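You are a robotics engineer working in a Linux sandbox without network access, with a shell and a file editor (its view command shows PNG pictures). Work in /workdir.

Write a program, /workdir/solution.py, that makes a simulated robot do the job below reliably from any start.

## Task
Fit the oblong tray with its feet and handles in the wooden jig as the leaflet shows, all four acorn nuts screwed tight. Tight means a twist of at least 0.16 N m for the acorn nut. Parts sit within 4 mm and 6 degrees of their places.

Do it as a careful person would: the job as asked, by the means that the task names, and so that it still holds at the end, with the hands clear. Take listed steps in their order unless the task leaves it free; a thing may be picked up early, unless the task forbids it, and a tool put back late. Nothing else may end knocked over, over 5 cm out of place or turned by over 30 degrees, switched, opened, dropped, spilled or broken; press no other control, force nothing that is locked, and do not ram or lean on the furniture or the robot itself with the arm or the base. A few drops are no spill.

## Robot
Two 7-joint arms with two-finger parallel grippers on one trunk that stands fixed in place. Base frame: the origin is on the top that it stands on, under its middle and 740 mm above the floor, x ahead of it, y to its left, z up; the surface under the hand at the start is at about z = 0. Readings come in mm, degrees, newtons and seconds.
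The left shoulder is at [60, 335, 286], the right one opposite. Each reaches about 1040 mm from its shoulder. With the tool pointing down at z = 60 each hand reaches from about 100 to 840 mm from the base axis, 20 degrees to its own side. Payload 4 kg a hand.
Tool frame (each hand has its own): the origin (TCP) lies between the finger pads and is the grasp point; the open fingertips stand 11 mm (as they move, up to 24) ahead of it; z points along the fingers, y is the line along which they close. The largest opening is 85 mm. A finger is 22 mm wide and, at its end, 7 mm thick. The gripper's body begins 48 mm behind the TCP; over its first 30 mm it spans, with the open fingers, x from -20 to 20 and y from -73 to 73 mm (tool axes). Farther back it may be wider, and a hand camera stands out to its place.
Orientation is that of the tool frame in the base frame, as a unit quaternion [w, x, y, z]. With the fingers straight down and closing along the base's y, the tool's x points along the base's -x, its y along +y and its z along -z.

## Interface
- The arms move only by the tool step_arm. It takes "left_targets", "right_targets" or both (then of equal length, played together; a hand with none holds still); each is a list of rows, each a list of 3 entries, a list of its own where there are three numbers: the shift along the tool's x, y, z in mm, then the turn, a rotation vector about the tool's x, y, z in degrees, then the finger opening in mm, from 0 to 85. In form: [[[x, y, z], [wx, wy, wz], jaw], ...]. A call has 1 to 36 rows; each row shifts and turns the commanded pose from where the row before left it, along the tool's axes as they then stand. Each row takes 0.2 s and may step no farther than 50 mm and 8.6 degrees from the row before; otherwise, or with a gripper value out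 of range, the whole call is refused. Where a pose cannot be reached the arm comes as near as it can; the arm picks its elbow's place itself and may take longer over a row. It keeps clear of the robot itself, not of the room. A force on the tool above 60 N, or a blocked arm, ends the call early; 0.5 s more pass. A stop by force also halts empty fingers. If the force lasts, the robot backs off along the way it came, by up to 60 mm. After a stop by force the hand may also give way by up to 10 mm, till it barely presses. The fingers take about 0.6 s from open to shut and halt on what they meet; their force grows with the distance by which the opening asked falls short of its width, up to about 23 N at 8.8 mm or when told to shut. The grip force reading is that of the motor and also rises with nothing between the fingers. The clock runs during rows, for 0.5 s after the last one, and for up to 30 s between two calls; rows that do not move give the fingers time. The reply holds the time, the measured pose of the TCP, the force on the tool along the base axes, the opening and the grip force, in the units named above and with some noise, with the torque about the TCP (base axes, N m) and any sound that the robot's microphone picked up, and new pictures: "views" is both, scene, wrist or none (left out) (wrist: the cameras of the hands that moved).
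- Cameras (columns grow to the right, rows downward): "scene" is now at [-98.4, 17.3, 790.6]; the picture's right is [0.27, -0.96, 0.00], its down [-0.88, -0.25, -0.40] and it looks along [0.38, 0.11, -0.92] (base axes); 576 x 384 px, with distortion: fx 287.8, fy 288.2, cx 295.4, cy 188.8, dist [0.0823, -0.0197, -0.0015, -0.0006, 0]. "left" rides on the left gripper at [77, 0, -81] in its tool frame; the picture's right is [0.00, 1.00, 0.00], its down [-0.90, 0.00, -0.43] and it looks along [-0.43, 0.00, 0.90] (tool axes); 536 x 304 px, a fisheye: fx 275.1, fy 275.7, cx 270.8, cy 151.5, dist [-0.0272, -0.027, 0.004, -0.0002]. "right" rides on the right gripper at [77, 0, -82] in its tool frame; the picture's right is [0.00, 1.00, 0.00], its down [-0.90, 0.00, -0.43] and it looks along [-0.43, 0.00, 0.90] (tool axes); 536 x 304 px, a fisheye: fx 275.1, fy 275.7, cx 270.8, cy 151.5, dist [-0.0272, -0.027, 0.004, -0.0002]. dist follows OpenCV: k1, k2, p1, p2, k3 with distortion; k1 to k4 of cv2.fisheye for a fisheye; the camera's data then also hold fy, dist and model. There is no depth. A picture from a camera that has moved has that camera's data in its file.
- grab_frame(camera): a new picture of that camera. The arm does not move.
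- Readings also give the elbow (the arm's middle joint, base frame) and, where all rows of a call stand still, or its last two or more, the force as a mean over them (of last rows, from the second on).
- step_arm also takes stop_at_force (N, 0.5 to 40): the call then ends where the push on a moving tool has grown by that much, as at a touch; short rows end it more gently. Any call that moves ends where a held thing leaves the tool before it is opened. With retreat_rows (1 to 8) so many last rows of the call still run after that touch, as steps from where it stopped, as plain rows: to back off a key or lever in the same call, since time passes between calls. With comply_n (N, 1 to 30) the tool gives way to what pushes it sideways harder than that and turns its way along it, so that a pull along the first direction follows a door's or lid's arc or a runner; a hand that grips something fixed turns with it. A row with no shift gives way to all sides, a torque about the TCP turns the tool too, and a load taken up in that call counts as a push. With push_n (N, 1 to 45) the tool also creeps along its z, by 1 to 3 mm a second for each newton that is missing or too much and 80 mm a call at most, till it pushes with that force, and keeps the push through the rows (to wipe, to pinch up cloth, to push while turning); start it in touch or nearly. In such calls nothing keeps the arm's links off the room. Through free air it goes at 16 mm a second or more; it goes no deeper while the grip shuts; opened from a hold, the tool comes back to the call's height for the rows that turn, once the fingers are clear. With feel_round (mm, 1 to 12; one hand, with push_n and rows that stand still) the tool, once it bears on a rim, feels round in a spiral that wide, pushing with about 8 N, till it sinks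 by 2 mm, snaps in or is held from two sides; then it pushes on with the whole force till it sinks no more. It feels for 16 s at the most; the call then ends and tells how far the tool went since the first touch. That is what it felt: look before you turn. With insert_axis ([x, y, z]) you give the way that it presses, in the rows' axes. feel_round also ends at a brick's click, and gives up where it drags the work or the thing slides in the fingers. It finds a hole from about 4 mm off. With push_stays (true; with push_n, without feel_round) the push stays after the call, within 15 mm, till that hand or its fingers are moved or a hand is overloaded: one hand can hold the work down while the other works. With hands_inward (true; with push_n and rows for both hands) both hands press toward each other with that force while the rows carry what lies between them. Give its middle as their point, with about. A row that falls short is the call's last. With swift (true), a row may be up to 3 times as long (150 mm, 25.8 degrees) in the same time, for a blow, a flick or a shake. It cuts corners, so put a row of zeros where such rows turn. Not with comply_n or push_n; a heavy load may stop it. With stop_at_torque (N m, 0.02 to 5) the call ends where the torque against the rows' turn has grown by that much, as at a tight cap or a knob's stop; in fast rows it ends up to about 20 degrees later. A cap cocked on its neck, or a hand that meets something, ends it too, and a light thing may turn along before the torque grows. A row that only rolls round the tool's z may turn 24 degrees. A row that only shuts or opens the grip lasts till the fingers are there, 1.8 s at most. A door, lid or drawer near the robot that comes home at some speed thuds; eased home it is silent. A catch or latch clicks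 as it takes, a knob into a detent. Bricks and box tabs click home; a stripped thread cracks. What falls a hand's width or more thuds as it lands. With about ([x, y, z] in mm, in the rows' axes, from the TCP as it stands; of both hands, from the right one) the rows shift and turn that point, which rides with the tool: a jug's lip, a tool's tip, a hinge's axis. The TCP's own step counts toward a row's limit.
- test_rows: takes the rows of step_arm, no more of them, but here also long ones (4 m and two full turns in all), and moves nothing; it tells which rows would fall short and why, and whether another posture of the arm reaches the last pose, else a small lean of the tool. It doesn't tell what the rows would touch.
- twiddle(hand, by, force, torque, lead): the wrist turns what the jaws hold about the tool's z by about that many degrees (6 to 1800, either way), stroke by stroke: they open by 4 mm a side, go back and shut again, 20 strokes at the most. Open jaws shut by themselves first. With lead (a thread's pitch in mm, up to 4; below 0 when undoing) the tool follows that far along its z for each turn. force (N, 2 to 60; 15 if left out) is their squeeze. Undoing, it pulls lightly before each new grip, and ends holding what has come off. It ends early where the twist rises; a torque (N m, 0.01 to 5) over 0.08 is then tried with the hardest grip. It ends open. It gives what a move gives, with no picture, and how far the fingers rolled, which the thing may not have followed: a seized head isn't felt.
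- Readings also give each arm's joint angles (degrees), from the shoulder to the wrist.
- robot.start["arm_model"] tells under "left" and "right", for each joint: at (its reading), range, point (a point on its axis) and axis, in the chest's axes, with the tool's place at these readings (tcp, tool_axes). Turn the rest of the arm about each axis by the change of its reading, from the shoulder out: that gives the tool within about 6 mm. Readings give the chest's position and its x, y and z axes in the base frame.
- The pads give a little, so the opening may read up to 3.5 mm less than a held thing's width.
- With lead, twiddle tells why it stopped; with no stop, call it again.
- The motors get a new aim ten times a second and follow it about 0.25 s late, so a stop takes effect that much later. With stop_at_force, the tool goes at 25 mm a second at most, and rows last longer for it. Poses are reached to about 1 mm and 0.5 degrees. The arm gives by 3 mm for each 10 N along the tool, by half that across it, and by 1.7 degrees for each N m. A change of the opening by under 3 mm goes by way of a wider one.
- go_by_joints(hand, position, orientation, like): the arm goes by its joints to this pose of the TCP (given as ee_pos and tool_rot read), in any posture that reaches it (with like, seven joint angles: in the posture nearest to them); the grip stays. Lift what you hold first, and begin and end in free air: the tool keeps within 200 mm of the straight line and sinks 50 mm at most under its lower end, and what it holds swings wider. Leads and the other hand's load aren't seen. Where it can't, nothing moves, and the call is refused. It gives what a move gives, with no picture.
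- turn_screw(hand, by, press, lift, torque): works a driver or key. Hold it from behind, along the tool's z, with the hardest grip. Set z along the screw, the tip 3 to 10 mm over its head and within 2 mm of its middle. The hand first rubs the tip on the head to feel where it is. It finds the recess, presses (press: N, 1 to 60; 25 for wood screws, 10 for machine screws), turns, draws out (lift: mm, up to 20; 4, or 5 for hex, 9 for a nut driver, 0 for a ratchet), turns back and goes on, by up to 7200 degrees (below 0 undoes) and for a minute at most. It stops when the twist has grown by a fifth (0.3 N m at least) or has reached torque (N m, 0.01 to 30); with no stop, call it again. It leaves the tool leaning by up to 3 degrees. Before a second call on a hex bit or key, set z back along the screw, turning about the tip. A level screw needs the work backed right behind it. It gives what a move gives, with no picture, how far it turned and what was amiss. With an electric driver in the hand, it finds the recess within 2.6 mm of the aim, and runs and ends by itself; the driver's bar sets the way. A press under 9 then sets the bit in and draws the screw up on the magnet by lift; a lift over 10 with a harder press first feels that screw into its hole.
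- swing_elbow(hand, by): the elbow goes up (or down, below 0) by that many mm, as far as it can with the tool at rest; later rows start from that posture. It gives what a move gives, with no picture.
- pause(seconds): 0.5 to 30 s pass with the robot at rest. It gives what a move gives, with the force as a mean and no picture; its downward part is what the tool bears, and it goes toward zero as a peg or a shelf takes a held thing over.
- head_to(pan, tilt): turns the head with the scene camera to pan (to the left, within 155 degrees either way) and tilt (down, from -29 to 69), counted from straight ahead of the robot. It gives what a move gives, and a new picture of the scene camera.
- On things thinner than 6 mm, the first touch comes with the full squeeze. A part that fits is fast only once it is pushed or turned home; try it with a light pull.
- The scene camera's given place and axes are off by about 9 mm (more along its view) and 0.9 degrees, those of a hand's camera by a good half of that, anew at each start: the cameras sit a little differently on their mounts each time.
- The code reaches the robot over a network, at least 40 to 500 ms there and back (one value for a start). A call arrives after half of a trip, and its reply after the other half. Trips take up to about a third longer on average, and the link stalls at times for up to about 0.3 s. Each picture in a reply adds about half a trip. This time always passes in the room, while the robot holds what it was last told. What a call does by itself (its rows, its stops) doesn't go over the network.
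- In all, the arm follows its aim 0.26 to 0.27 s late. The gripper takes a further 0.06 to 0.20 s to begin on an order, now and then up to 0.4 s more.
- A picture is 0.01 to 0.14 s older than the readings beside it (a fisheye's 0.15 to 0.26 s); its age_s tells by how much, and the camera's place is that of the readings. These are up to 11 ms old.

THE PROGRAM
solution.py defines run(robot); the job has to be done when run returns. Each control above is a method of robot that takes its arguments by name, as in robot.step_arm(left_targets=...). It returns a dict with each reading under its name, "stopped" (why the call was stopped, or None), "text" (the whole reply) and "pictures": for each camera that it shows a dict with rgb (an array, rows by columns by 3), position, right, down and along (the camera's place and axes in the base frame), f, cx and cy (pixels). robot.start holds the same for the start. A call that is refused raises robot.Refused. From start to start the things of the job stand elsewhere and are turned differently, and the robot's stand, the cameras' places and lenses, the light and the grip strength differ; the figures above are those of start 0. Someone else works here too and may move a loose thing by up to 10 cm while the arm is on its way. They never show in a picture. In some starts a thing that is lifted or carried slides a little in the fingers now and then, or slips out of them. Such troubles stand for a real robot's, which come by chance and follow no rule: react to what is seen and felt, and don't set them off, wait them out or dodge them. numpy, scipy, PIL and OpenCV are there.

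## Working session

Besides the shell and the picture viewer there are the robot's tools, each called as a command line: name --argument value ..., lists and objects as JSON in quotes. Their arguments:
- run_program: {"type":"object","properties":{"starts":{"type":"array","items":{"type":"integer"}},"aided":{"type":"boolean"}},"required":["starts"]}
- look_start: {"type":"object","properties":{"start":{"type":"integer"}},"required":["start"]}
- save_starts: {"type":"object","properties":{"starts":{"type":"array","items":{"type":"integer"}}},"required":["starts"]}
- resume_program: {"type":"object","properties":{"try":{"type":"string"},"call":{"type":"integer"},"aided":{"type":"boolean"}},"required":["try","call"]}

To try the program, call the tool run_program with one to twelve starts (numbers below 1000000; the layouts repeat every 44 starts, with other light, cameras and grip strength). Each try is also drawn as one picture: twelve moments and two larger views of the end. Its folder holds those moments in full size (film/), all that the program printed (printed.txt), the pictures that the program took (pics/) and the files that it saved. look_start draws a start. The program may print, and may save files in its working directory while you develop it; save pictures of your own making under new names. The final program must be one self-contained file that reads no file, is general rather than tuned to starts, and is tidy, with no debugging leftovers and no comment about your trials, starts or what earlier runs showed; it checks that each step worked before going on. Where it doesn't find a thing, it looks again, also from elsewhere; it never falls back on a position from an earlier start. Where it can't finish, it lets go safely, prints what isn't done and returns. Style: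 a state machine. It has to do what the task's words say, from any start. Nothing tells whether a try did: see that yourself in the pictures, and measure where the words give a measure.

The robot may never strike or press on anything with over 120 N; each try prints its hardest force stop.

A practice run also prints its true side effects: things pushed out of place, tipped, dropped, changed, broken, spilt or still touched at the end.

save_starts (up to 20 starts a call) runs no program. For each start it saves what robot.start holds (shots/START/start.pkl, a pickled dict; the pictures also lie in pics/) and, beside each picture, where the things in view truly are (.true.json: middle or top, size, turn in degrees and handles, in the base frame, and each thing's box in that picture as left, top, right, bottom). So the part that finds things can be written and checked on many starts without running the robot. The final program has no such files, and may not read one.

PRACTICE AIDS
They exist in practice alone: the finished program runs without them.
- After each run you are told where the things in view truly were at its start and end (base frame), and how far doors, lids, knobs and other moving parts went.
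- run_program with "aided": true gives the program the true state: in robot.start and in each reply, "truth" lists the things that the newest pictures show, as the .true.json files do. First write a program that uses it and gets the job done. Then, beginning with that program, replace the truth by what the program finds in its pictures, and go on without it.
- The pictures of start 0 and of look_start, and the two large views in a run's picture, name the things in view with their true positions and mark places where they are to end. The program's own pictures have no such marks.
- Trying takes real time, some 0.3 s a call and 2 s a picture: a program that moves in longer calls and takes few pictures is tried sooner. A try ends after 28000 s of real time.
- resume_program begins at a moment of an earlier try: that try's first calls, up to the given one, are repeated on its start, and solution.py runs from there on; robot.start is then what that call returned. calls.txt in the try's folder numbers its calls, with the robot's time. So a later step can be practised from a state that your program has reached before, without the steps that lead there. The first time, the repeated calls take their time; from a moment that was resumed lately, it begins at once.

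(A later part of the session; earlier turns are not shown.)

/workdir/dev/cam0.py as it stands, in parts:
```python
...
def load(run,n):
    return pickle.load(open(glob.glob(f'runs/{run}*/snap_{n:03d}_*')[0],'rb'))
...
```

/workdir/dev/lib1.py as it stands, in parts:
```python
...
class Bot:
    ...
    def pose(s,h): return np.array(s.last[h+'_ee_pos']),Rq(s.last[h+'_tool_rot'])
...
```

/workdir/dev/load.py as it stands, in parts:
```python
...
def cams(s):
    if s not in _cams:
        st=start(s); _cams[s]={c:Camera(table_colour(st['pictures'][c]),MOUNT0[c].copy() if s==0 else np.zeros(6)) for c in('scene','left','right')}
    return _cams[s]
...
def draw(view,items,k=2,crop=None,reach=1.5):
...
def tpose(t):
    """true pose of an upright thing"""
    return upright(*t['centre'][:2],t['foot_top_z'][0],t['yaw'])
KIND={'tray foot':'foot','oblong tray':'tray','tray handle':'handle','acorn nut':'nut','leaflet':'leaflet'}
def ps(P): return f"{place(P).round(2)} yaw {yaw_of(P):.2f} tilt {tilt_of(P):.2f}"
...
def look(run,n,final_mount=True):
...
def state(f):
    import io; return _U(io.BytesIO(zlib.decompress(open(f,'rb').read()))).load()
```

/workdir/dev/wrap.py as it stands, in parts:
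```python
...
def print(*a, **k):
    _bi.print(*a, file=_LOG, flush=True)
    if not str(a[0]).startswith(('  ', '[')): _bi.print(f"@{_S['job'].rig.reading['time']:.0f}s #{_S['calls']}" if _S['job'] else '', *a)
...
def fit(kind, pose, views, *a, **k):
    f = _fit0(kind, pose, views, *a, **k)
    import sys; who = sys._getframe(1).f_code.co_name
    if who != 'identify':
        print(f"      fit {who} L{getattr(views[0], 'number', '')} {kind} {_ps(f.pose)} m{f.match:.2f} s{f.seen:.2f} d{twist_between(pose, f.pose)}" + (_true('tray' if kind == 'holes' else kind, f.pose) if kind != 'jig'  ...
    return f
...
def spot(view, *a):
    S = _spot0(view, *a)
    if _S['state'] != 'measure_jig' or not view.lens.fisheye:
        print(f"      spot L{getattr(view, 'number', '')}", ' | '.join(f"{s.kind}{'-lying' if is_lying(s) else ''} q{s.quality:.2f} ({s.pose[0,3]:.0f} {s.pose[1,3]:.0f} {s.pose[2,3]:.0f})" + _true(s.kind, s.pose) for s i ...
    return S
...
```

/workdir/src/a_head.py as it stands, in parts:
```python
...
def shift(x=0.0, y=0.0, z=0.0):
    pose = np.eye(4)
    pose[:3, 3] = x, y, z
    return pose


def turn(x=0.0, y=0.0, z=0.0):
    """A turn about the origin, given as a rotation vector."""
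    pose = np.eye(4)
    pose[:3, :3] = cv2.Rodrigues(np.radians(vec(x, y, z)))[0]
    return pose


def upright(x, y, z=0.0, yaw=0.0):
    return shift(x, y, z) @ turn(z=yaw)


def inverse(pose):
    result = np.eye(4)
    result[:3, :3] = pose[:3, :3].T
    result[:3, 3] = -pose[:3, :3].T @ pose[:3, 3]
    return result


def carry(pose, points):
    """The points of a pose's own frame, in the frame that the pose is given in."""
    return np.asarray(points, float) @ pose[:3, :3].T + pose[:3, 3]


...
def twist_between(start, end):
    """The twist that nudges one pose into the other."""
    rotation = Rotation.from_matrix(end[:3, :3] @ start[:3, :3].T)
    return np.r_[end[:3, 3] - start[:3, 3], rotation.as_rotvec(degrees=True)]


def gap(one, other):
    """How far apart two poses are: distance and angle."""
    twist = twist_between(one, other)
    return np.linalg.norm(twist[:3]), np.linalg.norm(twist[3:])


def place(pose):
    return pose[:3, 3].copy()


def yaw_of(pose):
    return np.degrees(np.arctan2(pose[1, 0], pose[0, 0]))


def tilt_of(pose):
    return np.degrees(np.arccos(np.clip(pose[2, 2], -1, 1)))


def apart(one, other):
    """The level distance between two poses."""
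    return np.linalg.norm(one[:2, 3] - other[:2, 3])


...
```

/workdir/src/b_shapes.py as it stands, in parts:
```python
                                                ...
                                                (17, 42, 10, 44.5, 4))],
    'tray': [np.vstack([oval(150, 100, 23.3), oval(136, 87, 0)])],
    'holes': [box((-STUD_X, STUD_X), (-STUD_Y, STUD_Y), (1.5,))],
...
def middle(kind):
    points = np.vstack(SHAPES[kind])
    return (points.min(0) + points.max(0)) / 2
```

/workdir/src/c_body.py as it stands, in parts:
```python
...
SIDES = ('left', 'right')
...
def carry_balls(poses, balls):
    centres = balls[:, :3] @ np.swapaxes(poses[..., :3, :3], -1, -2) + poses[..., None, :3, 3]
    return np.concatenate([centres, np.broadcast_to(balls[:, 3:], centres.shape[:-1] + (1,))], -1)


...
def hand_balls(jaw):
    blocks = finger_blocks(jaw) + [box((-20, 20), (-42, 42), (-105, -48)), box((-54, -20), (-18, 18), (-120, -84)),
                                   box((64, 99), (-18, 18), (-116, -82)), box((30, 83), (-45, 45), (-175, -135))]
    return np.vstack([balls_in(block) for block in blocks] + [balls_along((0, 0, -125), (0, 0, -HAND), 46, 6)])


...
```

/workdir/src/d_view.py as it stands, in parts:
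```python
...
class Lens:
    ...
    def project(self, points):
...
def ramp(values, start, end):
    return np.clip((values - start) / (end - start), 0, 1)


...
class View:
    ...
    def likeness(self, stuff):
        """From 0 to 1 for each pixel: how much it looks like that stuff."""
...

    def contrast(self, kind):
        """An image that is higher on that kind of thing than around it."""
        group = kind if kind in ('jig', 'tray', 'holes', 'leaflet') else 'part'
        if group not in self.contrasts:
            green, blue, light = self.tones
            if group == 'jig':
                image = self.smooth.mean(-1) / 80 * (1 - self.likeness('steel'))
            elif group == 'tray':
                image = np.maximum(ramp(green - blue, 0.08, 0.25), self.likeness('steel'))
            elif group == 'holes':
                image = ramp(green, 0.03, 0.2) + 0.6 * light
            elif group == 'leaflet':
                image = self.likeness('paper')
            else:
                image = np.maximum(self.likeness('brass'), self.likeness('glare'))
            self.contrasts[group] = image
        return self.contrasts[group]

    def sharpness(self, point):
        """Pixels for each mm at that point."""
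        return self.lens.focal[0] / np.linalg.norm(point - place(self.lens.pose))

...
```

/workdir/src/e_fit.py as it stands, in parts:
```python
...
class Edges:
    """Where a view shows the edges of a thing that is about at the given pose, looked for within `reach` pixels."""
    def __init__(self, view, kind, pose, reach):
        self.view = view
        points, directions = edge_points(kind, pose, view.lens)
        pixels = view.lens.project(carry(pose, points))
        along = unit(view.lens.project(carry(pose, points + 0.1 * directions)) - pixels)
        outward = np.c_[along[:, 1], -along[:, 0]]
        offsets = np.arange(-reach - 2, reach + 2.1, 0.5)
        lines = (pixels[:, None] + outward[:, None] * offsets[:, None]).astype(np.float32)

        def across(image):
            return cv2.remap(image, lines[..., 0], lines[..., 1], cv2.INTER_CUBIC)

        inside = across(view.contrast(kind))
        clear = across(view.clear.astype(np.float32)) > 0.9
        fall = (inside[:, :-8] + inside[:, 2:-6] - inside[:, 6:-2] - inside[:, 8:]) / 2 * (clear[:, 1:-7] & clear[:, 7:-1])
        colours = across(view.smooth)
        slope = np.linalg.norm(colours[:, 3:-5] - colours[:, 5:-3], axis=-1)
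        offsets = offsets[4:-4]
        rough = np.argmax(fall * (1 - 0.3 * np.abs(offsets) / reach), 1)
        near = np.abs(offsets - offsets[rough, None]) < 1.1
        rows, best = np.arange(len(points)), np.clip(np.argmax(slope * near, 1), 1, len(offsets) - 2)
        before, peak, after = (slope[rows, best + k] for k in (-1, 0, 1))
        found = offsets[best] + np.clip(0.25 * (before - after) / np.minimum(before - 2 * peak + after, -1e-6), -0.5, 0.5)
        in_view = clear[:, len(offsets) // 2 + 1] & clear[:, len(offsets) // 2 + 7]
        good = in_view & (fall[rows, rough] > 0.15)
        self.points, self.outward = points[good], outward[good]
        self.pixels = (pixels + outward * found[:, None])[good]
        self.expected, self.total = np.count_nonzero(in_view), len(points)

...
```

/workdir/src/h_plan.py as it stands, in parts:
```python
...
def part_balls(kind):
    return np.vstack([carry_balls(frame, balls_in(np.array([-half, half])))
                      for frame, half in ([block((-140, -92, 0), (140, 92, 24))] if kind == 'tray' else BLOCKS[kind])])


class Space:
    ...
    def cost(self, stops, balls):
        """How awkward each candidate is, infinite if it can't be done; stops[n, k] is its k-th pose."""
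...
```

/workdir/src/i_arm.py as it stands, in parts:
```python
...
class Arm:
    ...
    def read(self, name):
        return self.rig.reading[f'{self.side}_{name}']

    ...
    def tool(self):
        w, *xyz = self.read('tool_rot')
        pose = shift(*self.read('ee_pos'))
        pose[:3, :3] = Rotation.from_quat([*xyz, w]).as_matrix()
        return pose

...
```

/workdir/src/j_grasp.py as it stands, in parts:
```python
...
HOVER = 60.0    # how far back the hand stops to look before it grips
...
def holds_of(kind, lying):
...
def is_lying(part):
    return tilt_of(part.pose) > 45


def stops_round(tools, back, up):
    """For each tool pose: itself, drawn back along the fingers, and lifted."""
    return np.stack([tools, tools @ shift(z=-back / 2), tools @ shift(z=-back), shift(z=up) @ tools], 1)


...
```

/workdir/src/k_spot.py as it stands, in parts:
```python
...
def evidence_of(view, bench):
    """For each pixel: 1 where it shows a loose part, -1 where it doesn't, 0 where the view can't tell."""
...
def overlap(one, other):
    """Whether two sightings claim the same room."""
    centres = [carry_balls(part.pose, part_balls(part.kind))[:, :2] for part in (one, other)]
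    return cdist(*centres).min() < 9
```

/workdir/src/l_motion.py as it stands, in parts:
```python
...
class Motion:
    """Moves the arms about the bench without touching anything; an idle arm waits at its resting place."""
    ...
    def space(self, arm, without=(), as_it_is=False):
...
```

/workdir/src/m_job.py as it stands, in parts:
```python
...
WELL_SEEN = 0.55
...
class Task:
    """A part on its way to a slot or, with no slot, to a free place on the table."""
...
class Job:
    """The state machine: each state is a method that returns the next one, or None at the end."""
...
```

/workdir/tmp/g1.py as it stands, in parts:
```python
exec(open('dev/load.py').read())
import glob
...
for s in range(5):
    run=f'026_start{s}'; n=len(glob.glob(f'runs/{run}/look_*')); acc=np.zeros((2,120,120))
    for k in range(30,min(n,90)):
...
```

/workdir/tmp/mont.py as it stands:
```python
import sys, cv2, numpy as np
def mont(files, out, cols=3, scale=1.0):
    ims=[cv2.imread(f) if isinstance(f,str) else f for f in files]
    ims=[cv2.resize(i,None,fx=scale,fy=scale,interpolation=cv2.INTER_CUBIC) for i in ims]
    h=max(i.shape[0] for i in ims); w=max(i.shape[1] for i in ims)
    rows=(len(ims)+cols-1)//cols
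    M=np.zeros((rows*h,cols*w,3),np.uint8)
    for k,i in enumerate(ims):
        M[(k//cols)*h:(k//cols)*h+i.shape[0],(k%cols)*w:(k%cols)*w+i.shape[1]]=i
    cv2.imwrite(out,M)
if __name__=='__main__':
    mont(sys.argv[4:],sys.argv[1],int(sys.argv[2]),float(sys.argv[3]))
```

View /workdir/tmp/m.png

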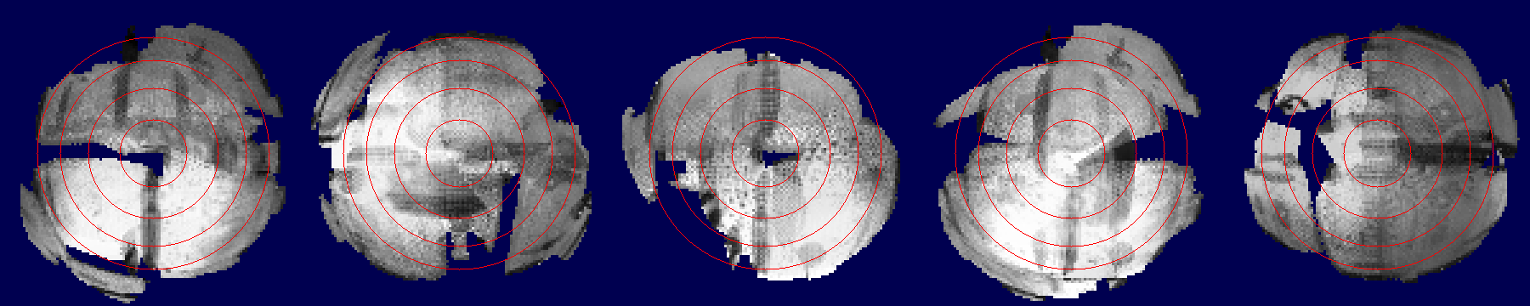

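```bash
cd /workdir; grep -h -E "fit (approach|search|shows|measure_tray|line_up_tray|<genexpr>) L[0-9]+ tray" runs/026_start*/log.txt | cut -c7-170; cat > tmp/d1.py <<'EOF'
exec(open('dev/load.py').read())
import glob
class FakeRobot:
    class Refused(Exception): pass
def restore(f):
    k=state(f); r=FakeRobot(); r.start={**k['reading'],'pictures':{}}; r.test_rows=lambda **a:{}
    job=Job(r); job.bench,job.rig.cameras,job.stage=k['bench'],k['cameras'],k['stage']; job.motion=Motion(job.rig,job.bench); job.motion.looks=k['looks']
    for a,v in zip(job.rig.arms,k['arms']): vars(a).update(v)
    if k['task']: job.task=Task(**{**k['task'],'arm':k['task']['arm'] and job.rig.arms[SIDES.index(k['task']['arm'])]})
    job.motion.rest=lambda arm:None
    return job
EOF
cat > tmp/d2.py <<'EOF'
exec(open('tmp/d1.py').read())
for run,xy in(('026_start5',(398,-89)),('026_start4',(491,61))):
    job=restore(sorted(glob.glob(f'runs/{run}/state_*choose*'))[3]); b=job.bench
    part=min(b.loose,key=lambda p:np.linalg.norm(p.pose[:2,3]-xy)); print(part.kind,ps(part.pose),'in jig frame',carry(inverse(b.jig),place(part.pose)))
    print([(p.kind,place(p.pose).round(),round(p.quality,2)) for p in b.loose if apart(p.pose,part.pose)<120])
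    for arm in job.rig.arms:
        sp=job.motion.space(arm,[part]); h=holds_of(part.kind,False); picks=part.pose@h.tools
        room=sp.room(picks,hand_balls(h.opening),True); print(arm.side,'best room',room.max(), np.isfinite(sp.cost(stops_round(picks,HOVER,15),hand_balls(h.opening))).sum())
EOF
python3 tmp/d2.py
```

```text
fit search L0 tray (322.6 376.7 0.0 y24.5 t0.0) m0.97 s0.83 d[ 2.6  0.7  0.   0.   0.  -0.5] err[-3.4 -0.3 -0.3 y-0.5 T0 z0]
fit search L36 tray (324.2 377.3 0.0 y24.6 t0.0) m0.78 s0.93 d[-3.8  1.3  0.   0.   0.  -0.4] err[-1.8 0.3 -0.3 y-0.4 T0 z0]
fit approach L37 tray (320.9 380.0 0.0 y25.4 t0.0) m0.78 s0.67 d[-3.3  2.7  0.   0.   0.   0.8] err[-5.1 3.0 -0.3 y0.4 T0 z0]
fit line_up_tray L38 tray (377.8 50.1 77.4 y-90.4 t1.4) m0.94 s0.77 d[ 0.3 -1.6  3.5 -0.1 -1.6 -0.2] err[-1.5 0.1 -1.9 y-0.4 T2 z75]
fit line_up_tray L39 tray (379.9 49.0 73.7 y-90.4 t0.2) m0.97 s0.77 d[-0.2 -0.3 -1.4  0.1  0.3 -0. ] err[-1.1 -0.0 -1.6 y-0.4 T0 z74]
fit shows L40 tray (382.6 49.3 43.0 y90.4 t0.0) m0.45 s0.64 d[ 3.4 -0.8  0.   0.   0.   0.4] err[0.6 -0.7 -0.4 y0.4 T0 z43]
fit shows L41 tray (381.6 51.7 43.0 y90.1 t0.0) m0.74 s0.86 d[2.4 1.5 0.  0.  0.  0.1] err[-0.4 1.7 -0.4 y0.1 T0 z43]
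fit shows L42 tray (381.0 49.9 43.0 y90.3 t0.0) m0.74 s0.90 d[ 1.8 -0.2  0.   0.   0.   0.3] err[-1.0 -0.1 -0.4 y0.3 T0 z43]
fit search L0 tray (895.1 151.8 0.0 y19.6 t0.0) m0.82 s1.00 d[ 7.1 -0.2  0.   0.   0.   4.6] err[-0.9 2.8 -0.3 y0.6 T0 z0]
fit search L41 tray (896.8 148.1 0.0 y18.9 t0.0) m0.93 s0.96 d[ 0.8 -3.9  0.   0.   0.   3.9] err[0.8 -0.9 -0.3 y-0.1 T0 z0]
fit approach L42 tray (897.8 146.4 0.0 y19.4 t0.0) m0.75 s0.67 d[ 0.9 -1.7  0.   0.   0.   0.5] err[1.8 -2.6 -0.3 y0.4 T0 z0]
fit line_up_tray L43 tray (604.6 16.4 81.5 y0.9 t4.1) m0.79 s0.67 d[ 2.3 -3.9  6.5 -4.1  0.7  0.9] err[1.7 -0.7 -2.9 y-0.1 T4 z77]
fit line_up_tray L44 tray (598.9 18.1 72.2 y0.1 t1.1) m0.88 s0.68 d[-1.  -0.7 -2.4 -0.9 -0.3  0.4] err[-0.2 -1.7 -3.1 y0.1 T1 z73]
fit shows L45 tray (598.6 17.6 43.0 y0.3 t0.0) m0.62 s0.62 d[-1.9 -1.7  0.   0.   0.   0.3] err[-0.4 -2.4 -0.4 y0.3 T0 z43]
fit search L0 tray (390.2 422.2 0.0 y137.7 t0.0) m0.98 s0.91 d[ 6.2  6.2  0.   0.   0.  -2.3] err[5.2 -0.8 -0.3 y-1.3 T0 z0]
fit search L41 tray (384.3 423.8 0.0 y138.9 t0.0) m0.91 s0.86 d[ 0.3 -0.2  0.   0.   0.  -6.1] err[-0.7 0.8 -0.4 y-0.1 T0 z0]
fit approach L42 tray (380.5 422.9 0.0 y142.1 t0.0) m0.59 s0.63 d[-3.8 -1.   0.   0.   0.   3.2] err[-4.5 -0.1 -0.4 y3.1 T0 z0]
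fit line_up_tray L43 tray (379.3 45.2 80.1 y89.8 t3.8) m0.98 s0.68 d[-1.6 -5.8  5.7  0.3  4.  -0.3] err[-1.0 1.2 -1.3 y-0.2 T4 z73]
fit line_up_tray L44 tray (379.3 50.9 74.6 y89.8 t0.9) m0.97 s0.68 d[ 0.1 -0.1 -1.4  0.4  0.2 -0. ] err[-0.6 0.7 -1.8 y-0.2 T1 z73]
fit shows L45 tray (379.1 50.5 43.0 y90.7 t0.0) m0.77 s0.51 d[-0.4 -0.   0.   0.   0.   0.7] err[-0.9 1.5 -0.4 y0.7 T0 z43]
fit search L0 tray (333.3 382.1 0.0 y129.2 t0.0) m0.91 s0.82 d[ 5.3 -1.9  0.   0.   0.  -0.8] err[-0.7 -1.9 -0.4 y-0.8 T0 z0]
fit search L42 tray (333.0 384.0 0.0 y129.8 t0.0) m0.74 s0.87 d[-3.   0.   0.   0.   0.  -0.2] err[-1.0 0.0 -0.4 y-0.2 T0 z0]
fit approach L43 tray (328.7 381.2 0.0 y129.3 t0.0) m0.71 s0.56 d[-4.2 -2.8  0.   0.   0.  -0.4] err[-5.3 -2.8 -0.4 y-0.7 T0 z0]
fit approach L44 tray (328.8 381.7 0.0 y129.5 t0.0) m0.74 s0.54 d[0.  0.5 0.  0.  0.  0.2] err[-5.2 -2.3 -0.4 y-0.5 T0 z0]
fit line_up_tray L45 tray (325.8 48.3 78.4 y89.8 t4.4) m0.88 s0.53 d[-1.6 -0.6  4.2  0.1  4.6 -0.1] err[-0.3 0.3 -1.9 y-0.2 T4 z73]
fit line_up_tray L46 tray (328.8 51.0 76.8 y90.0 t0.5) m0.82 s0.52 d[-0.3  0.8  0.7 -0.1  0.   0.2] err[-1.1 0.1 -1.5 y-0.0 T0 z78]
fit line_up_tray L47 tray (330.5 50.6 65.4 y90.2 t0.8) m0.91 s0.54 d[ 0.5  0.4 -1.6  0.6 -0.2  0.3] err[-0.5 -0.6 -2.9 y0.2 T0 z67]
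fit line_up_tray L48 tray (330.6 50.2 62.1 y90.2 t0.2) m0.89 s0.55 d[ 0.4  0.9 -0.5  0.  -0.1 -0. ] err[-0.5 0.2 -3.3 y0.2 T1 z62]
fit shows L49 tray (327.9 48.5 43.0 y89.6 t0.0) m0.80 s0.50 d[-1.  -0.9  0.   0.   0.  -0.4] err[-2.1 -1.5 -0.4 y-0.4 T0 z43]
fit search L0 tray (811.9 128.3 0.0 y36.7 t0.0) m0.86 s1.00 d[3.9 0.3 0.  0.  0.  1.7] err[-1.1 0.3 -0.3 y-1.3 T0 z0]
fit search L39 tray (812.8 127.6 0.0 y38.5 t0.0) m0.89 s0.91 d[-3.2 -0.4  0.   0.   0.  -1.5] err[-0.2 -0.4 -0.3 y0.5 T0 z0]
fit approach L40 tray (818.0 129.2 0.0 y38.2 t0.0) m0.71 s0.58 d[ 5.2  1.6  0.   0.   0.  -0.2] err[5.0 1.2 -0.3 y0.2 T0 z0]
fit approach L41 tray (816.7 128.6 0.0 y38.1 t0.0) m0.78 s0.59 d[-1.3 -0.5  0.   0.   0.  -0.2] err[3.7 0.6 -0.3 y0.1 T0 z0]
fit line_up_tray L42 tray (549.1 -32.5 79.2 y-0.0 t4.8) m0.81 s0.68 d[-1.7 -2.   5.2 -4.3  1.7  0. ] err[1.4 -0.6 -3.1 y-0.0 T4 z74]
fit line_up_tray L43 tray (550.8 -31.2 74.1 y0.2 t0.8) m0.83 s0.73 d[ 0.2 -1.1 -0.6  0.  -0.6  0.1] err[1.6 -2.2 -1.3 y0.2 T1 z72]
fit line_up_tray L44 tray (548.1 -31.4 64.2 y0.4 t1.4) m0.84 s0.79 d[-1.8 -0.7 -2.4 -1.2 -0.8  0.4] err[-1.1 -1.1 -2.2 y0.4 T0 z65]
fit line_up_tray L45 tray (549.2 -31.1 60.8 y0.3 t0.5) m0.90 s0.79 d[-0.9 -1.2 -2.1 -0.6  0.1  0.1] err[-0.8 -1.0 -2.6 y0.3 T1 z61]
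fit shows L46 tray (552.1 -30.3 43.0 y-0.4 t0.0) m0.55 s0.57 d[ 1.9 -0.1  0.   0.   0.  -0.3] err[1.1 -1.3 -0.4 y-0.4 T0 z43]
fit search L0 tray (863.6 149.0 0.0 y21.3 t0.0) m0.93 s1.00 d[7.6 5.  0.  0.  0.  1.3] err[2.6 -4.0 -0.3 y-0.7 T0 z0]
fit search L32 tray (864.3 149.1 0.0 y21.2 t0.0) m0.93 s1.00 d[8.3 5.1 0.  0.  0.  1.2] err[3.3 -3.9 -0.3 y-0.8 T0 z0]
fit search L33 tray (878.4 152.1 0.0 y21.7 t0.0) m0.94 s1.00 d[6.4 0.1 0.  0.  0.  1.7] err[17.4 -0.9 -0.3 y-0.3 T0 z0]
fit search L38 tray (855.5 148.1 0.0 y21.2 t0.0) m0.82 s1.00 d[7.5 4.1 0.  0.  0.  1.2] err[-5.5 -4.9 -0.3 y-0.8 T0 z0]
foot [397.88 -89.39   0.  ] yaw 49.38 tilt 0.00 in jig frame [151.09  59.16   0.  ]
[('nut', array([ 387., -100.,    0.]), np.float64(0.48)), ('handle', array([320., -68.,   0.]), np.float64(0.8)), ('foot', array([398., -89.,   0.]), np.float64(1.23))]
left best room -1.5381940255613968 0
right best room -1.5381940255613968 0
nut [491.11  61.05   0.  ] yaw 6.12 tilt 0.00 in jig frame [-59.19  91.28   0.  ]
[('nut', array([514., 143.,   0.]), np.float64(0.72)), ('nut', array([451., 134.,   0.]), np.float64(0.91)), ('nut', array([491.,  61.,   0.]), np.float64(0.99))]
left best room -1.6889477207848373 0
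right best room -1.6889477207848373 0
```

```bash
cd /workdir; cat > tmp/t17.py <<'EOF'
exec(open('dev/load.py').read())
ims=[]
for run,k in(('026_start0',37),('026_start2',42),('026_start3',43),('026_start4',40),('026_start1',43),('026_start4',39)):
    v=look(run,k); t=[t for t in v.truth if 'oblong' in t['name']][0]
    P=tpose(t) if t['tilt']==0 else None
    if P is None: P=fit('holes',upright(604.4,16.8,84.3,0.5)@turn(x=-4),[v],(2,2,2,1,1,1)).pose
    ims.append(draw(v,[('tray',P)],k=2,reach=4)[:, 100:-100])
mont(ims,'tmp/m.png',2,1)
EOF
python3 tmp/t17.py
```

```text
(no output)
```

View /workdir/tmp/m.png

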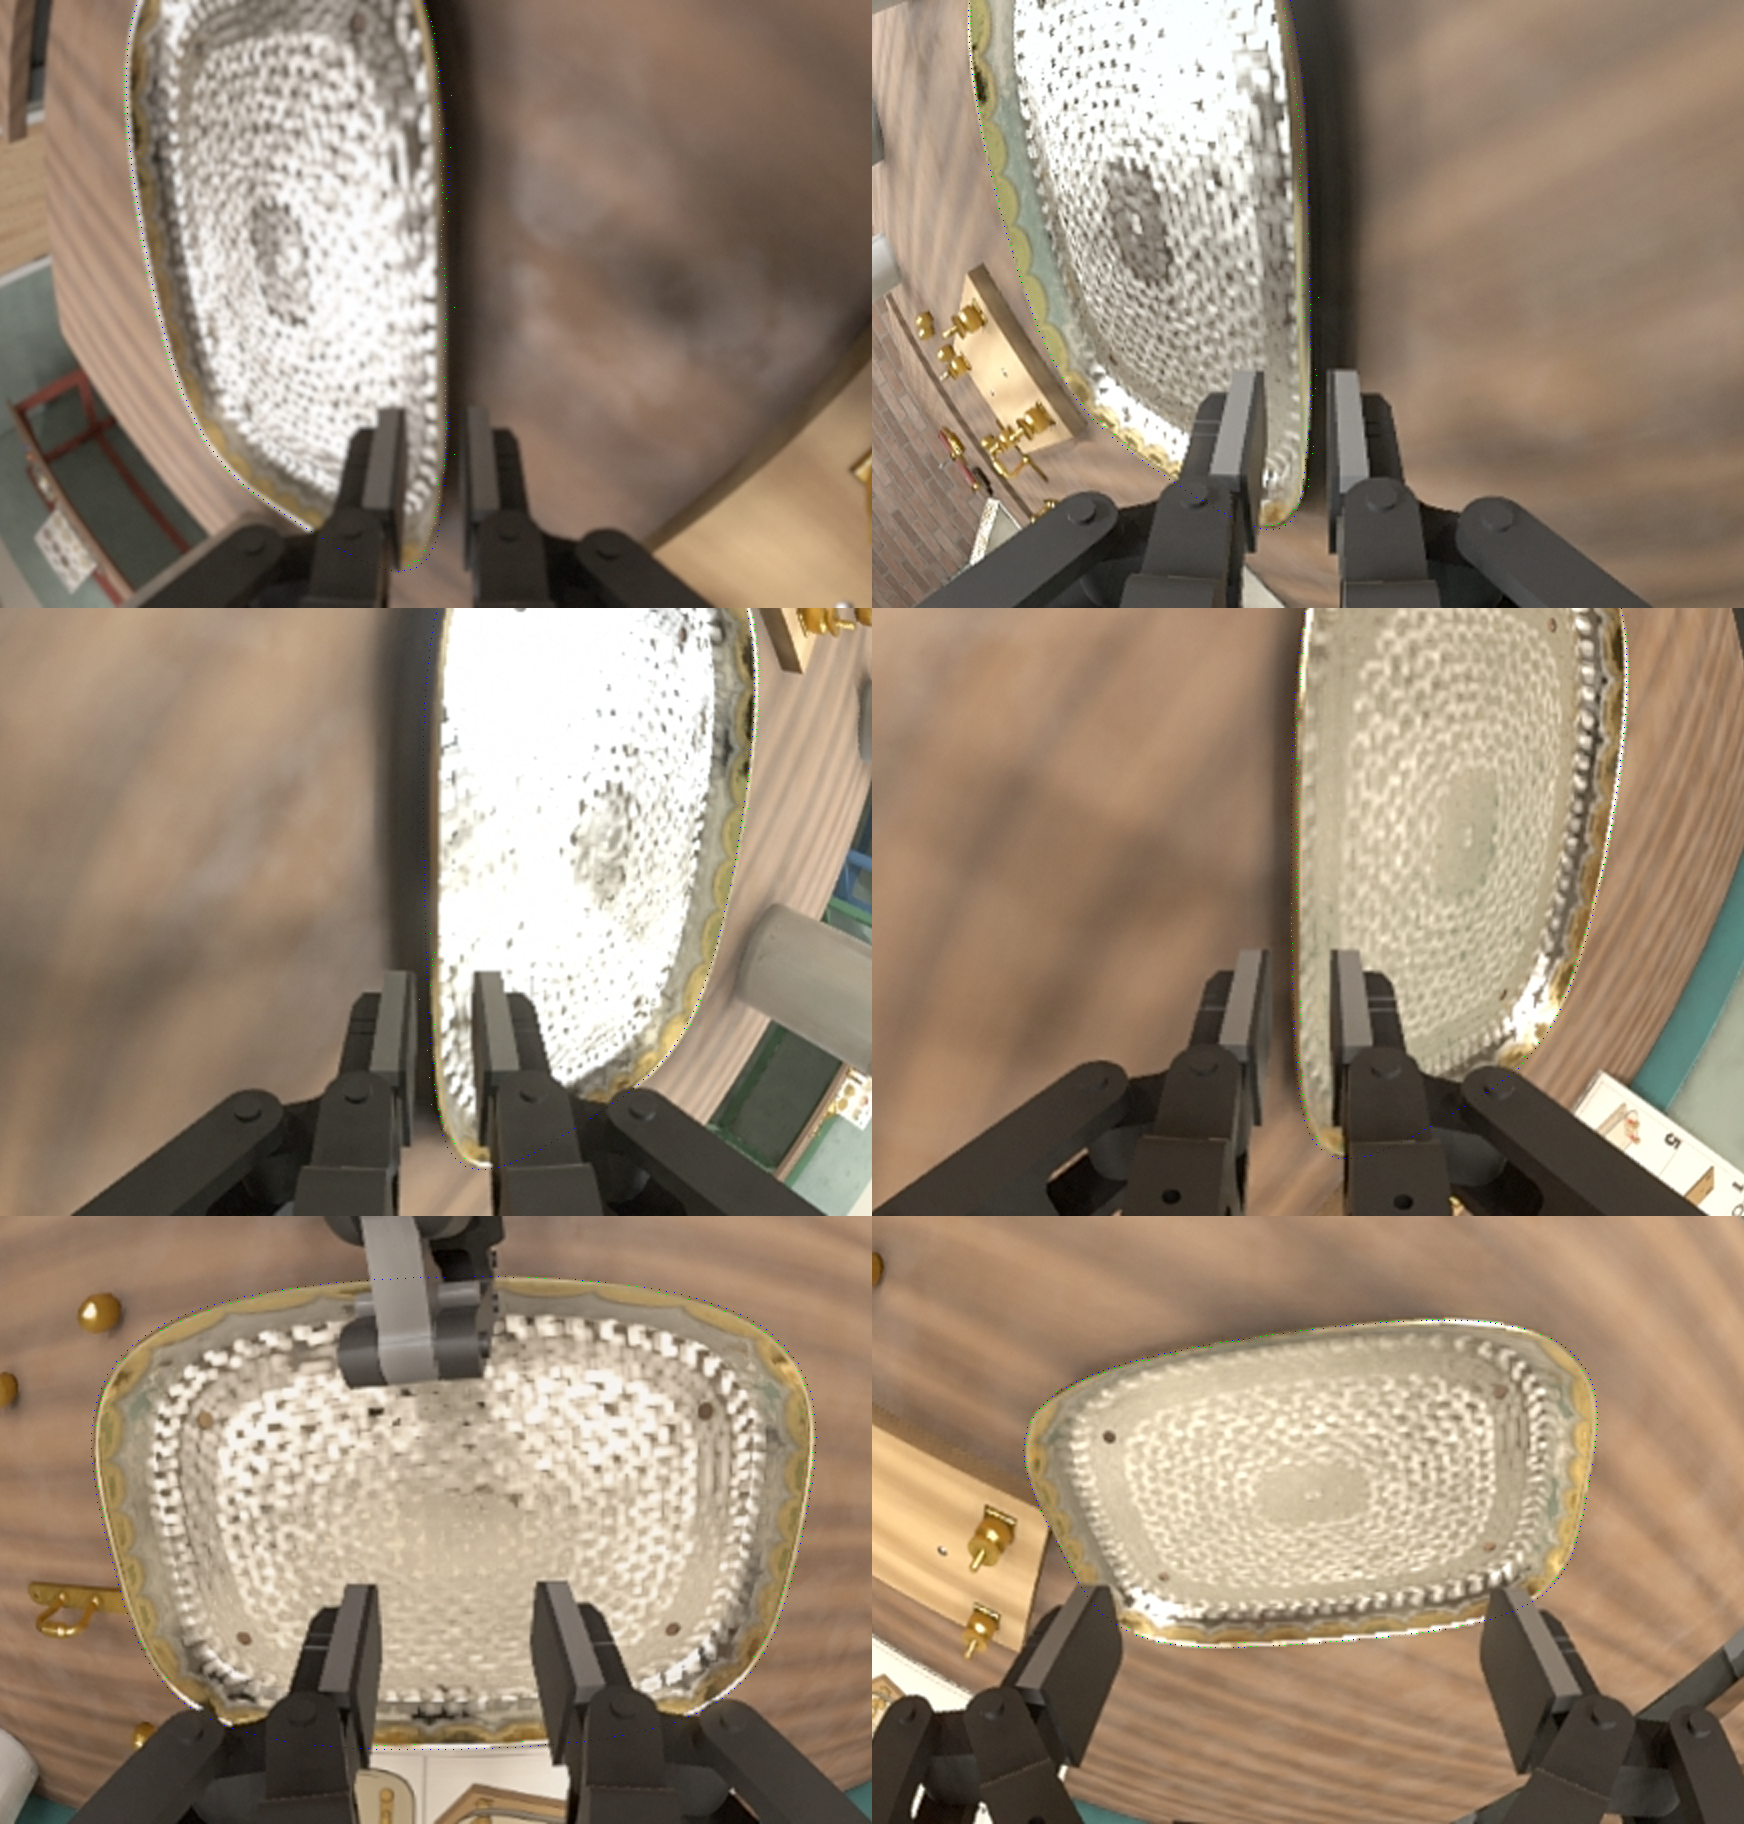

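```bash
cd /workdir; cat > tmp/t18.py <<'EOF'
exec(open('dev/load.py').read())
import glob
from scipy.optimize import least_squares
data=[]
for s in range(5):
    run=f'026_start{s}'; n=len(glob.glob(f'runs/{run}/look_*'))
    for k in range(30,min(n,64)):
        v=look(run,k)
        if v.d['name']=='scene' or v.d['state'] not in('find','approach','release','inspect'): continue
        t=[t for t in v.truth if 'oblong' in t['name']]
        if not t or t[0]['tilt']: continue
        P=tpose(t[0]); f=fit('tray',P,[v],(1,1,0,0,0,0.5),(4,3,2))
        if f.seen<0.45 or f.match<0.4: continue
        e=Edges(v,'tray',P,4); top=e.points[:,2]>23
        data.append((s,v,P,e.points[top],e.pixels[top],e.outward[top],t[0]['foot_top_z'][0]))
print(len(data))
groups=sorted({(d[0],d[6]) for d in data})
def res(x):
    a,b,z,p=x[:4]; out=[]
    for s,v,P,pts,px,o,h in data:
        g=x[4+3*groups.index((s,h)):][:3]; c,si=pts[:,0]/150,pts[:,1]/100; r=(np.abs(c)**p+np.abs(si)**p)**(-1/p)
        Q=np.c_[a*c*r,b*si*r,0*c+z]
        out.append(np.sum((v.lens.project(carry(P@upright(g[0],g[1],0,g[2]),Q))-px)*o,1))
    return np.r_[np.concatenate(out),x[4:]*3]
x0=np.r_[150,100,23.3,4,np.zeros(3*len(groups))]
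r=least_squares(res,x0,loss='cauchy',f_scale=0.6); print(r.x[:4],r.x[4:].reshape(-1,3),np.median(np.abs(res(x0))),np.median(np.abs(r.fun)))
EOF
python3 tmp/t18.py
```

```text
51
[149.09  99.63  23.14   3.99] [[-0.46  0.92 -0.48]
 [ 0.5  -0.64  0.02]
 [-0.31 -0.85  0.02]
 [ 0.65 -0.48 -0.25]
 [-1.57  0.58 -0.05]
 [-0.03 -0.64  0.01]
 [ 1.12 -1.51 -0.32]
 [ 0.   -1.12  0.01]
 [-0.1   0.23  0.41]
 [-0.93  0.98  0.02]] 1.0029082381265477 0.528226472822599
```

```bash
cd /workdir; sed -i "s/oval(150, 100, 23.3), oval(136, 87, 0)/oval(149.1, 99.6, 23.2), oval(136, 87, 0)/" src/b_shapes.py; cat > tmp/s2.py <<'EOF'
exec(open('dev/load.py').read())
import glob,sys
from multiprocessing import Pool
def one(run):
    n=len(glob.glob(f'runs/{run}/look_*')); out=[]; ims=[]; good=0; miss=[]
    st=state(sorted(glob.glob(f'runs/{run}/state_*'))[0])['bench']
    for k in range(1,min(n,95)):
        v=look(run,k)
        if v.d['name']=='scene' or v.d['state'] not in('measure_jig','find','approach','inspect'): continue
        b=v.bench
        if v.d['state']=='measure_jig': b=st
        T=[t for t in v.truth if KIND.get(t['name']) in('nut','foot','handle')]
        S=spot(v,b,evidence_of(v,b),lambda p:v.sharpness(p)>0.65)
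        for s in S:
            c=carry(s.pose,middle(s.kind)); t=min(T,key=lambda t:np.linalg.norm(c-t['centre']),default=None)
            e=np.linalg.norm((c-t['centre'])[:2]) if t else 99
            ok=t and KIND[t['name']]==s.kind and e<(4 if s.quality>WELL_SEEN else 8) and is_lying(s)==(t['tilt']>45)
            if ok: good+=1
            elif s.quality>float(sys.argv[1]):
                im=draw(v,[(s.kind,s.pose)],k=4,crop=(240,200)); cv2.putText(im,f"{run[1:3]}_{run[9:]} L{k} {s.kind}{'-ly'*int(is_lying(s))} q{s.quality:.2f} e{e:.0f}",(2,12),0,0.42,(0,255,0)); ims.append((s.quality,im))
    return good,ims
runs=[os.path.basename(r) for p in sys.argv[2:] for r in sorted(glob.glob('runs/'+p))] if (os:=__import__('os')) else 0
with Pool(2) as p: R=p.map(one,runs)
ims=sorted([i for r in R for i in r[1]],key=lambda i:-i[0]); print('good',sum(r[0] for r in R),'bad',len(ims),'of them well seen',sum(i[0]>=WELL_SEEN for i in ims))
if ims: mont([i[1] for i in ims[:42]],'tmp/m.png',7,1)
EOF
time python3 tmp/s2.py 0.25 '026*'
```

```text
good 601 bad 92 of them well seen 35
real	1m4.298s
user	1m59.551s
sys	0m0.482s
```

View /workdir/tmp/m.png

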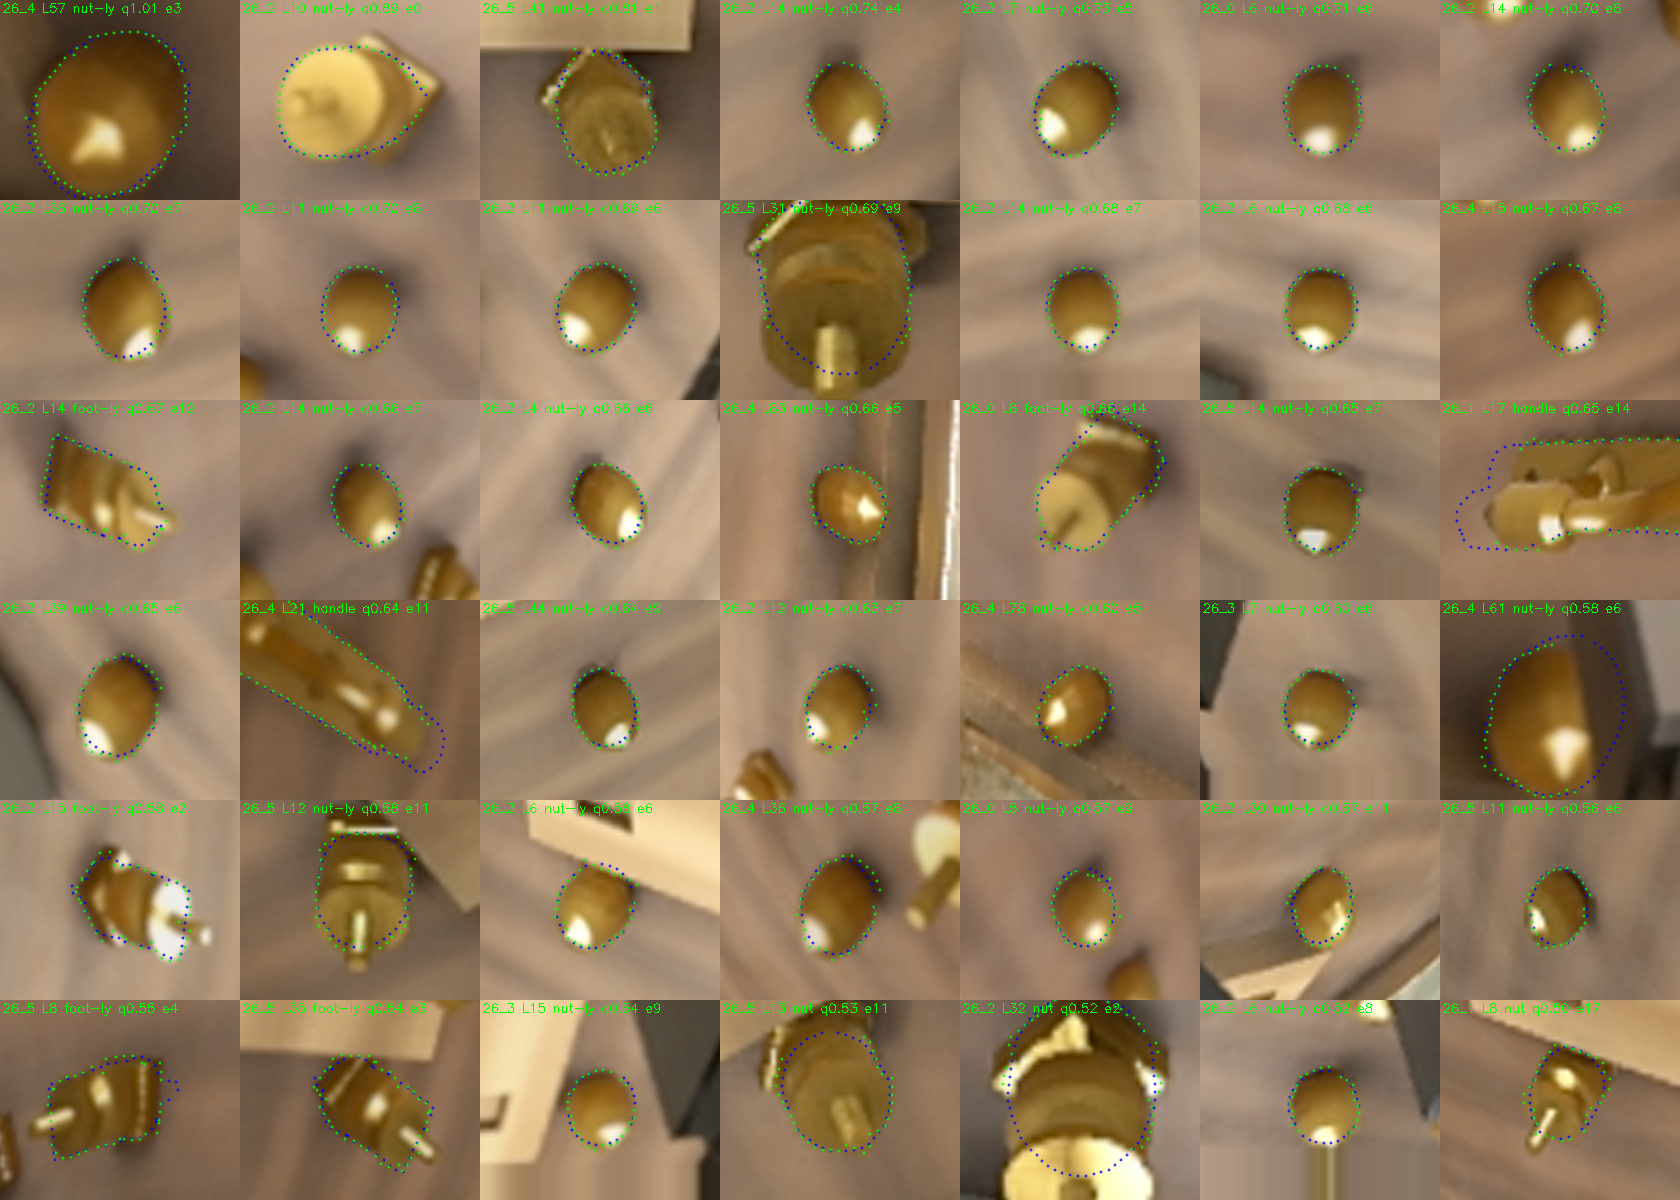

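```bash
cd /workdir; python3 - <<'EOF'
import re
def sub(f,a,b,n=1):
    s=open(f).read(); assert s.count(a)>=1,(f,a); open(f,'w').write(s.replace(a,b) if n==0 else s.replace(a,b,n))
sub('src/d_view.py',"""    def contrast(self, kind):""","""    def share_round(self, image, size):
        \"\"\"The image's mean over the clear pixels in a square round each pixel.\"\"\"
        clear = self.clear.astype(np.float32)
        return cv2.blur(image * clear, (size, size)) / (cv2.blur(clear, (size, size)) + 0.01)

    @cached_property
    def washed_out(self):
        return (self.picture['rgb'].min(-1) > 235).astype(np.float32)

    def contrast(self, kind):""")
sub('src/d_view.py',"""                image = np.maximum(self.likeness('brass'), self.likeness('glare'))""",
"""                off_tray = ramp(self.share_round(self.likeness('steel'), int(self.lens.focal[0] / 3)), 0.4, 0.25)
                image = np.maximum(self.likeness('brass'), self.likeness('glare') * off_tray)""")
sub('src/e_fit.py',"""        in_view = clear[:, len(offsets) // 2 + 1] & clear[:, len(offsets) // 2 + 7]
""","""        both_sides = len(offsets) // 2 + np.array([1, 7])
        in_view = clear[:, both_sides].all(1) & (across(view.washed_out)[:, both_sides].min(1) < 0.5)
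""")
sub('src/k_spot.py',"""    centres = [carry_balls(part.pose, part_balls(part.kind))[:, :2] for part in (one, other)]
    return cdist(*centres).min() < 9""","""    first, second = (carry_balls(part.pose, part_balls(part.kind)) for part in (one, other))
    return np.min(cdist(first[:, :2], second[:, :2]) - first[:, 3:] - second[:, 3]) < -6""")
EOF
cat > tmp/h1.py <<'EOF'
exec(open('dev/load.py').read())
import glob,sys,os
rng=np.random.default_rng(0)
def hand_fit(v,kind,before,tool):
    level = upright(0, 0, 0, yaw_of(tool @ turn(z=90)) - 90)
    return fit(kind, before, [v], SL, RE, axes=level),level
SL=eval(sys.argv[1]); RE=eval(sys.argv[2]); ims=[]
for D in sorted(glob.glob('runs/026*')):
    run=os.path.basename(D); n=len(glob.glob(f'{D}/look_*')); seen=set()
    for k in range(17,n):
        v=look(run,k)
        if v.d['state']!='carry': continue
        kind,lp=v.d['load'][v.d['name']]; before=v.tool@lp
        if kind=='foot' or tilt_of(before)>3 or before[2,3]<50: continue
        key=(kind,*np.round(place(before)[:2]/30))
        if key in seen: continue
        seen.add(key)
        f,level=hand_fit(v,kind,before,v.tool); L=inverse(level)
        c=lambda P:carry(P,middle(kind))
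        d=L[:3,:3]@(c(f.pose)-c(before)); r=L[:3,:3]@twist_between(before,f.pose)[3:]
        s=f"{run} L{k} {kind} m{f.match:.2f} s{f.seen:.2f} d{d.round(1)} r{r.round(1)} |"
        for sl in((0,0,4,0,0,0),(4,0,0,0,0,0),(0,0,-4,0,0,0),(0,0,0,0,10,0)):
            piv=shift(*c(before))@level; B=piv@shift(*sl[:3])@turn(*sl[3:])@inverse(piv)@before
            g,_=hand_fit(v,kind,B,v.tool); s+=f" m{g.match:.2f} e{np.linalg.norm(c(g.pose)-c(f.pose)):.1f} a{gap(g.pose,f.pose)[1]:.0f};"
        print(s); im=draw(v,[(kind,f.pose)],k=2,crop=(200,330)); cv2.putText(im,f"{run[-1]} L{k} m{f.match:.2f}",(2,12),0,0.45,(0,0,255)); ims.append(im)
mont(ims,'tmp/m.png',8,1)
EOF
python3 tmp/h1.py "(3,0.5,3,1,5,3)" "(12,8,5,3,2,1.5)"
```

```text
026_start0 L47 handle m0.82 s0.65 d[ 1.  -0.2 -3. ] r[-0.3 -3.5  0.5] | m0.82 e0.2 a0; m0.81 e0.9 a1; m0.77 e1.7 a1; m0.78 e0.8 a4;
026_start0 L65 handle m0.68 s0.60 d[-0.8  0.1 -3.1] r[ 0.4 -3.5  0.5] | m0.57 e3.6 a1; m0.61 e1.6 a2; m0.67 e0.9 a3; m0.62 e1.5 a5;
026_start0 L75 nut m0.35 s0.59 d[ 0.3  0.2 -0.5] r[-0.2 -1.7  0. ] | m0.37 e1.3 a2; m0.45 e2.6 a2; m0.42 e1.7 a1; m0.30 e1.7 a4;
026_start0 L79 nut m0.84 s0.60 d[ 0.1 -0.5  0. ] r[-0.3 -0.4  0. ] | m0.82 e1.0 a2; m0.89 e0.1 a1; m0.87 e0.3 a1; m0.79 e1.2 a3;
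026_start1 L49 handle m0.61 s0.62 d[-0.2 -0.3 -1. ] r[-0.7 -0.6  0.6] | m0.59 e0.9 a0; m0.59 e0.7 a1; m0.59 e0.5 a0; m0.58 e1.0 a4;
026_start1 L55 handle m0.69 s0.51 d[ 5.8  0.3 -3.4] r[ 0.6  2.2 -0.1] | m0.73 e1.2 a1; m0.72 e1.2 a1; m0.67 e0.6 a0; m0.64 e8.3 a11;
026_start1 L60 nut m0.35 s0.56 d[-4.3 -0.2  3.5] r[-0.   6.1  0. ] | m0.45 e4.9 a11; m0.51 e8.4 a7; m0.35 e7.4 a5; m0.16 e4.0 a11;
026_start1 L64 nut m0.73 s0.58 d[ 0.7 -0.7 -0.2] r[-0.2 -0.9  0.3] | m0.71 e0.8 a1; m0.71 e1.1 a1; m0.73 e0.6 a1; m0.66 e2.1 a6;
026_start1 L68 nut m0.74 s0.57 d[ 3.3 -0.1 -1.8] r[ -0.  -14.6  -0.2] | m0.70 e2.0 a1; m0.68 e2.5 a3; m0.74 e1.6 a1; m0.62 e1.9 a9;
026_start1 L83 nut m0.78 s0.64 d[ 4.6 -0.  -3.1] r[ -0.  -16.6  -0.1] | m0.81 e1.0 a1; m0.71 e2.2 a3; m0.76 e1.4 a2; m0.59 e2.9 a6;
026_start2 L49 handle m0.73 s0.64 d[ 2.7 -0.4 -1.8] r[0.1 0.3 0.2] | m0.74 e0.4 a0; m0.75 e0.8 a1; m0.73 e0.1 a0; m0.77 e0.7 a2;
026_start2 L55 handle m0.90 s0.62 d[-0.6  0.2 -1.8] r[-0.3  0.2 -0.3] | m0.89 e0.7 a0; m0.91 e0.1 a0; m0.88 e0.6 a0; m0.89 e1.5 a4;
026_start2 L60 nut m0.30 s0.59 d[ 0.4  0.6 -1.4] r[-0.1  0.   0.3] | m0.32 e1.2 a1; m0.30 e4.0 a2; m0.29 e2.7 a0; m0.20 e0.3 a7;
026_start2 L64 nut m0.42 s0.62 d[ 2.2  0.1 -5.2] r[ -0.  -12.3   0.3] | m0.44 e0.7 a2; m0.39 e2.8 a1; m0.41 e2.2 a1; m0.33 e2.7 a7;
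026_start3 L53 handle m0.39 s0.59 d[ 0.9  0.1 -1.3] r[-0.4 -3.   0.4] | m0.33 e0.6 a1; m0.34 e0.6 a2; m0.33 e2.1 a8; m0.32 e1.4 a11;
026_start3 L59 handle m0.62 s0.47 d[ 2.9  0.4 -1.6] r[ 0.6 -0.3 -1. ] | m0.58 e0.1 a0; m0.60 e0.4 a0; m0.62 e1.0 a1; m0.49 e0.4 a3;
026_start3 L66 nut m0.36 s0.60 d[-0.6  0.7 -0.9] r[-0.1 -0.8 -0. ] | m0.38 e1.3 a1; m0.37 e1.7 a1; m0.44 e1.5 a0; m0.36 e1.3 a6;
026_start3 L70 nut m0.41 s0.73 d[ 2.9 -1.4 -3.7] r[ 0.  -6.5 -0.2] | m0.42 e2.0 a3; m0.39 e2.4 a2; m0.39 e2.8 a1; m0.37 e2.0 a8;
026_start3 L76 nut m0.60 s0.65 d[ 6.  -0.8 -3.6] r[ -0.1 -17.7   0.1] | m0.63 e2.1 a1; m0.59 e1.8 a2; m0.57 e1.0 a2; m0.44 e1.8 a7;
026_start4 L50 handle m0.91 s0.60 d[ 0.6  0.  -2.1] r[ 0.3 -1.1 -0.2] | m0.91 e0.8 a1; m0.89 e1.1 a2; m0.86 e2.2 a2; m0.89 e1.6 a3;
026_start4 L54 handle m0.93 s0.62 d[ 2.   0.1 -2.3] r[-0.3 -0.3  0.1] | m0.97 e0.3 a1; m0.97 e0.2 a0; m0.95 e0.2 a0; m0.97 e0.3 a1;
026_start4 L59 nut m0.49 s0.61 d[ 0.3  0.4 -0.2] r[-0.2 -1.  -0.2] | m0.52 e1.4 a3; m0.51 e1.6 a2; m0.50 e1.4 a2; m0.43 e5.3 a9;
026_start4 L63 nut m0.40 s0.56 d[0.  0.3 6.3] r[ 0.2  9.2 -0.1] | m0.34 e2.6 a6; m0.40 e0.5 a1; m0.38 e2.2 a0; m0.36 e1.2 a6;
026_start4 L67 nut m0.48 s0.55 d[-4.9 -0.1  5.6] r[-0.2  9.6 -0.1] | m0.53 e1.8 a3; m0.50 e11.2 a11; m0.44 e2.5 a2; m0.50 e2.5 a5;
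```

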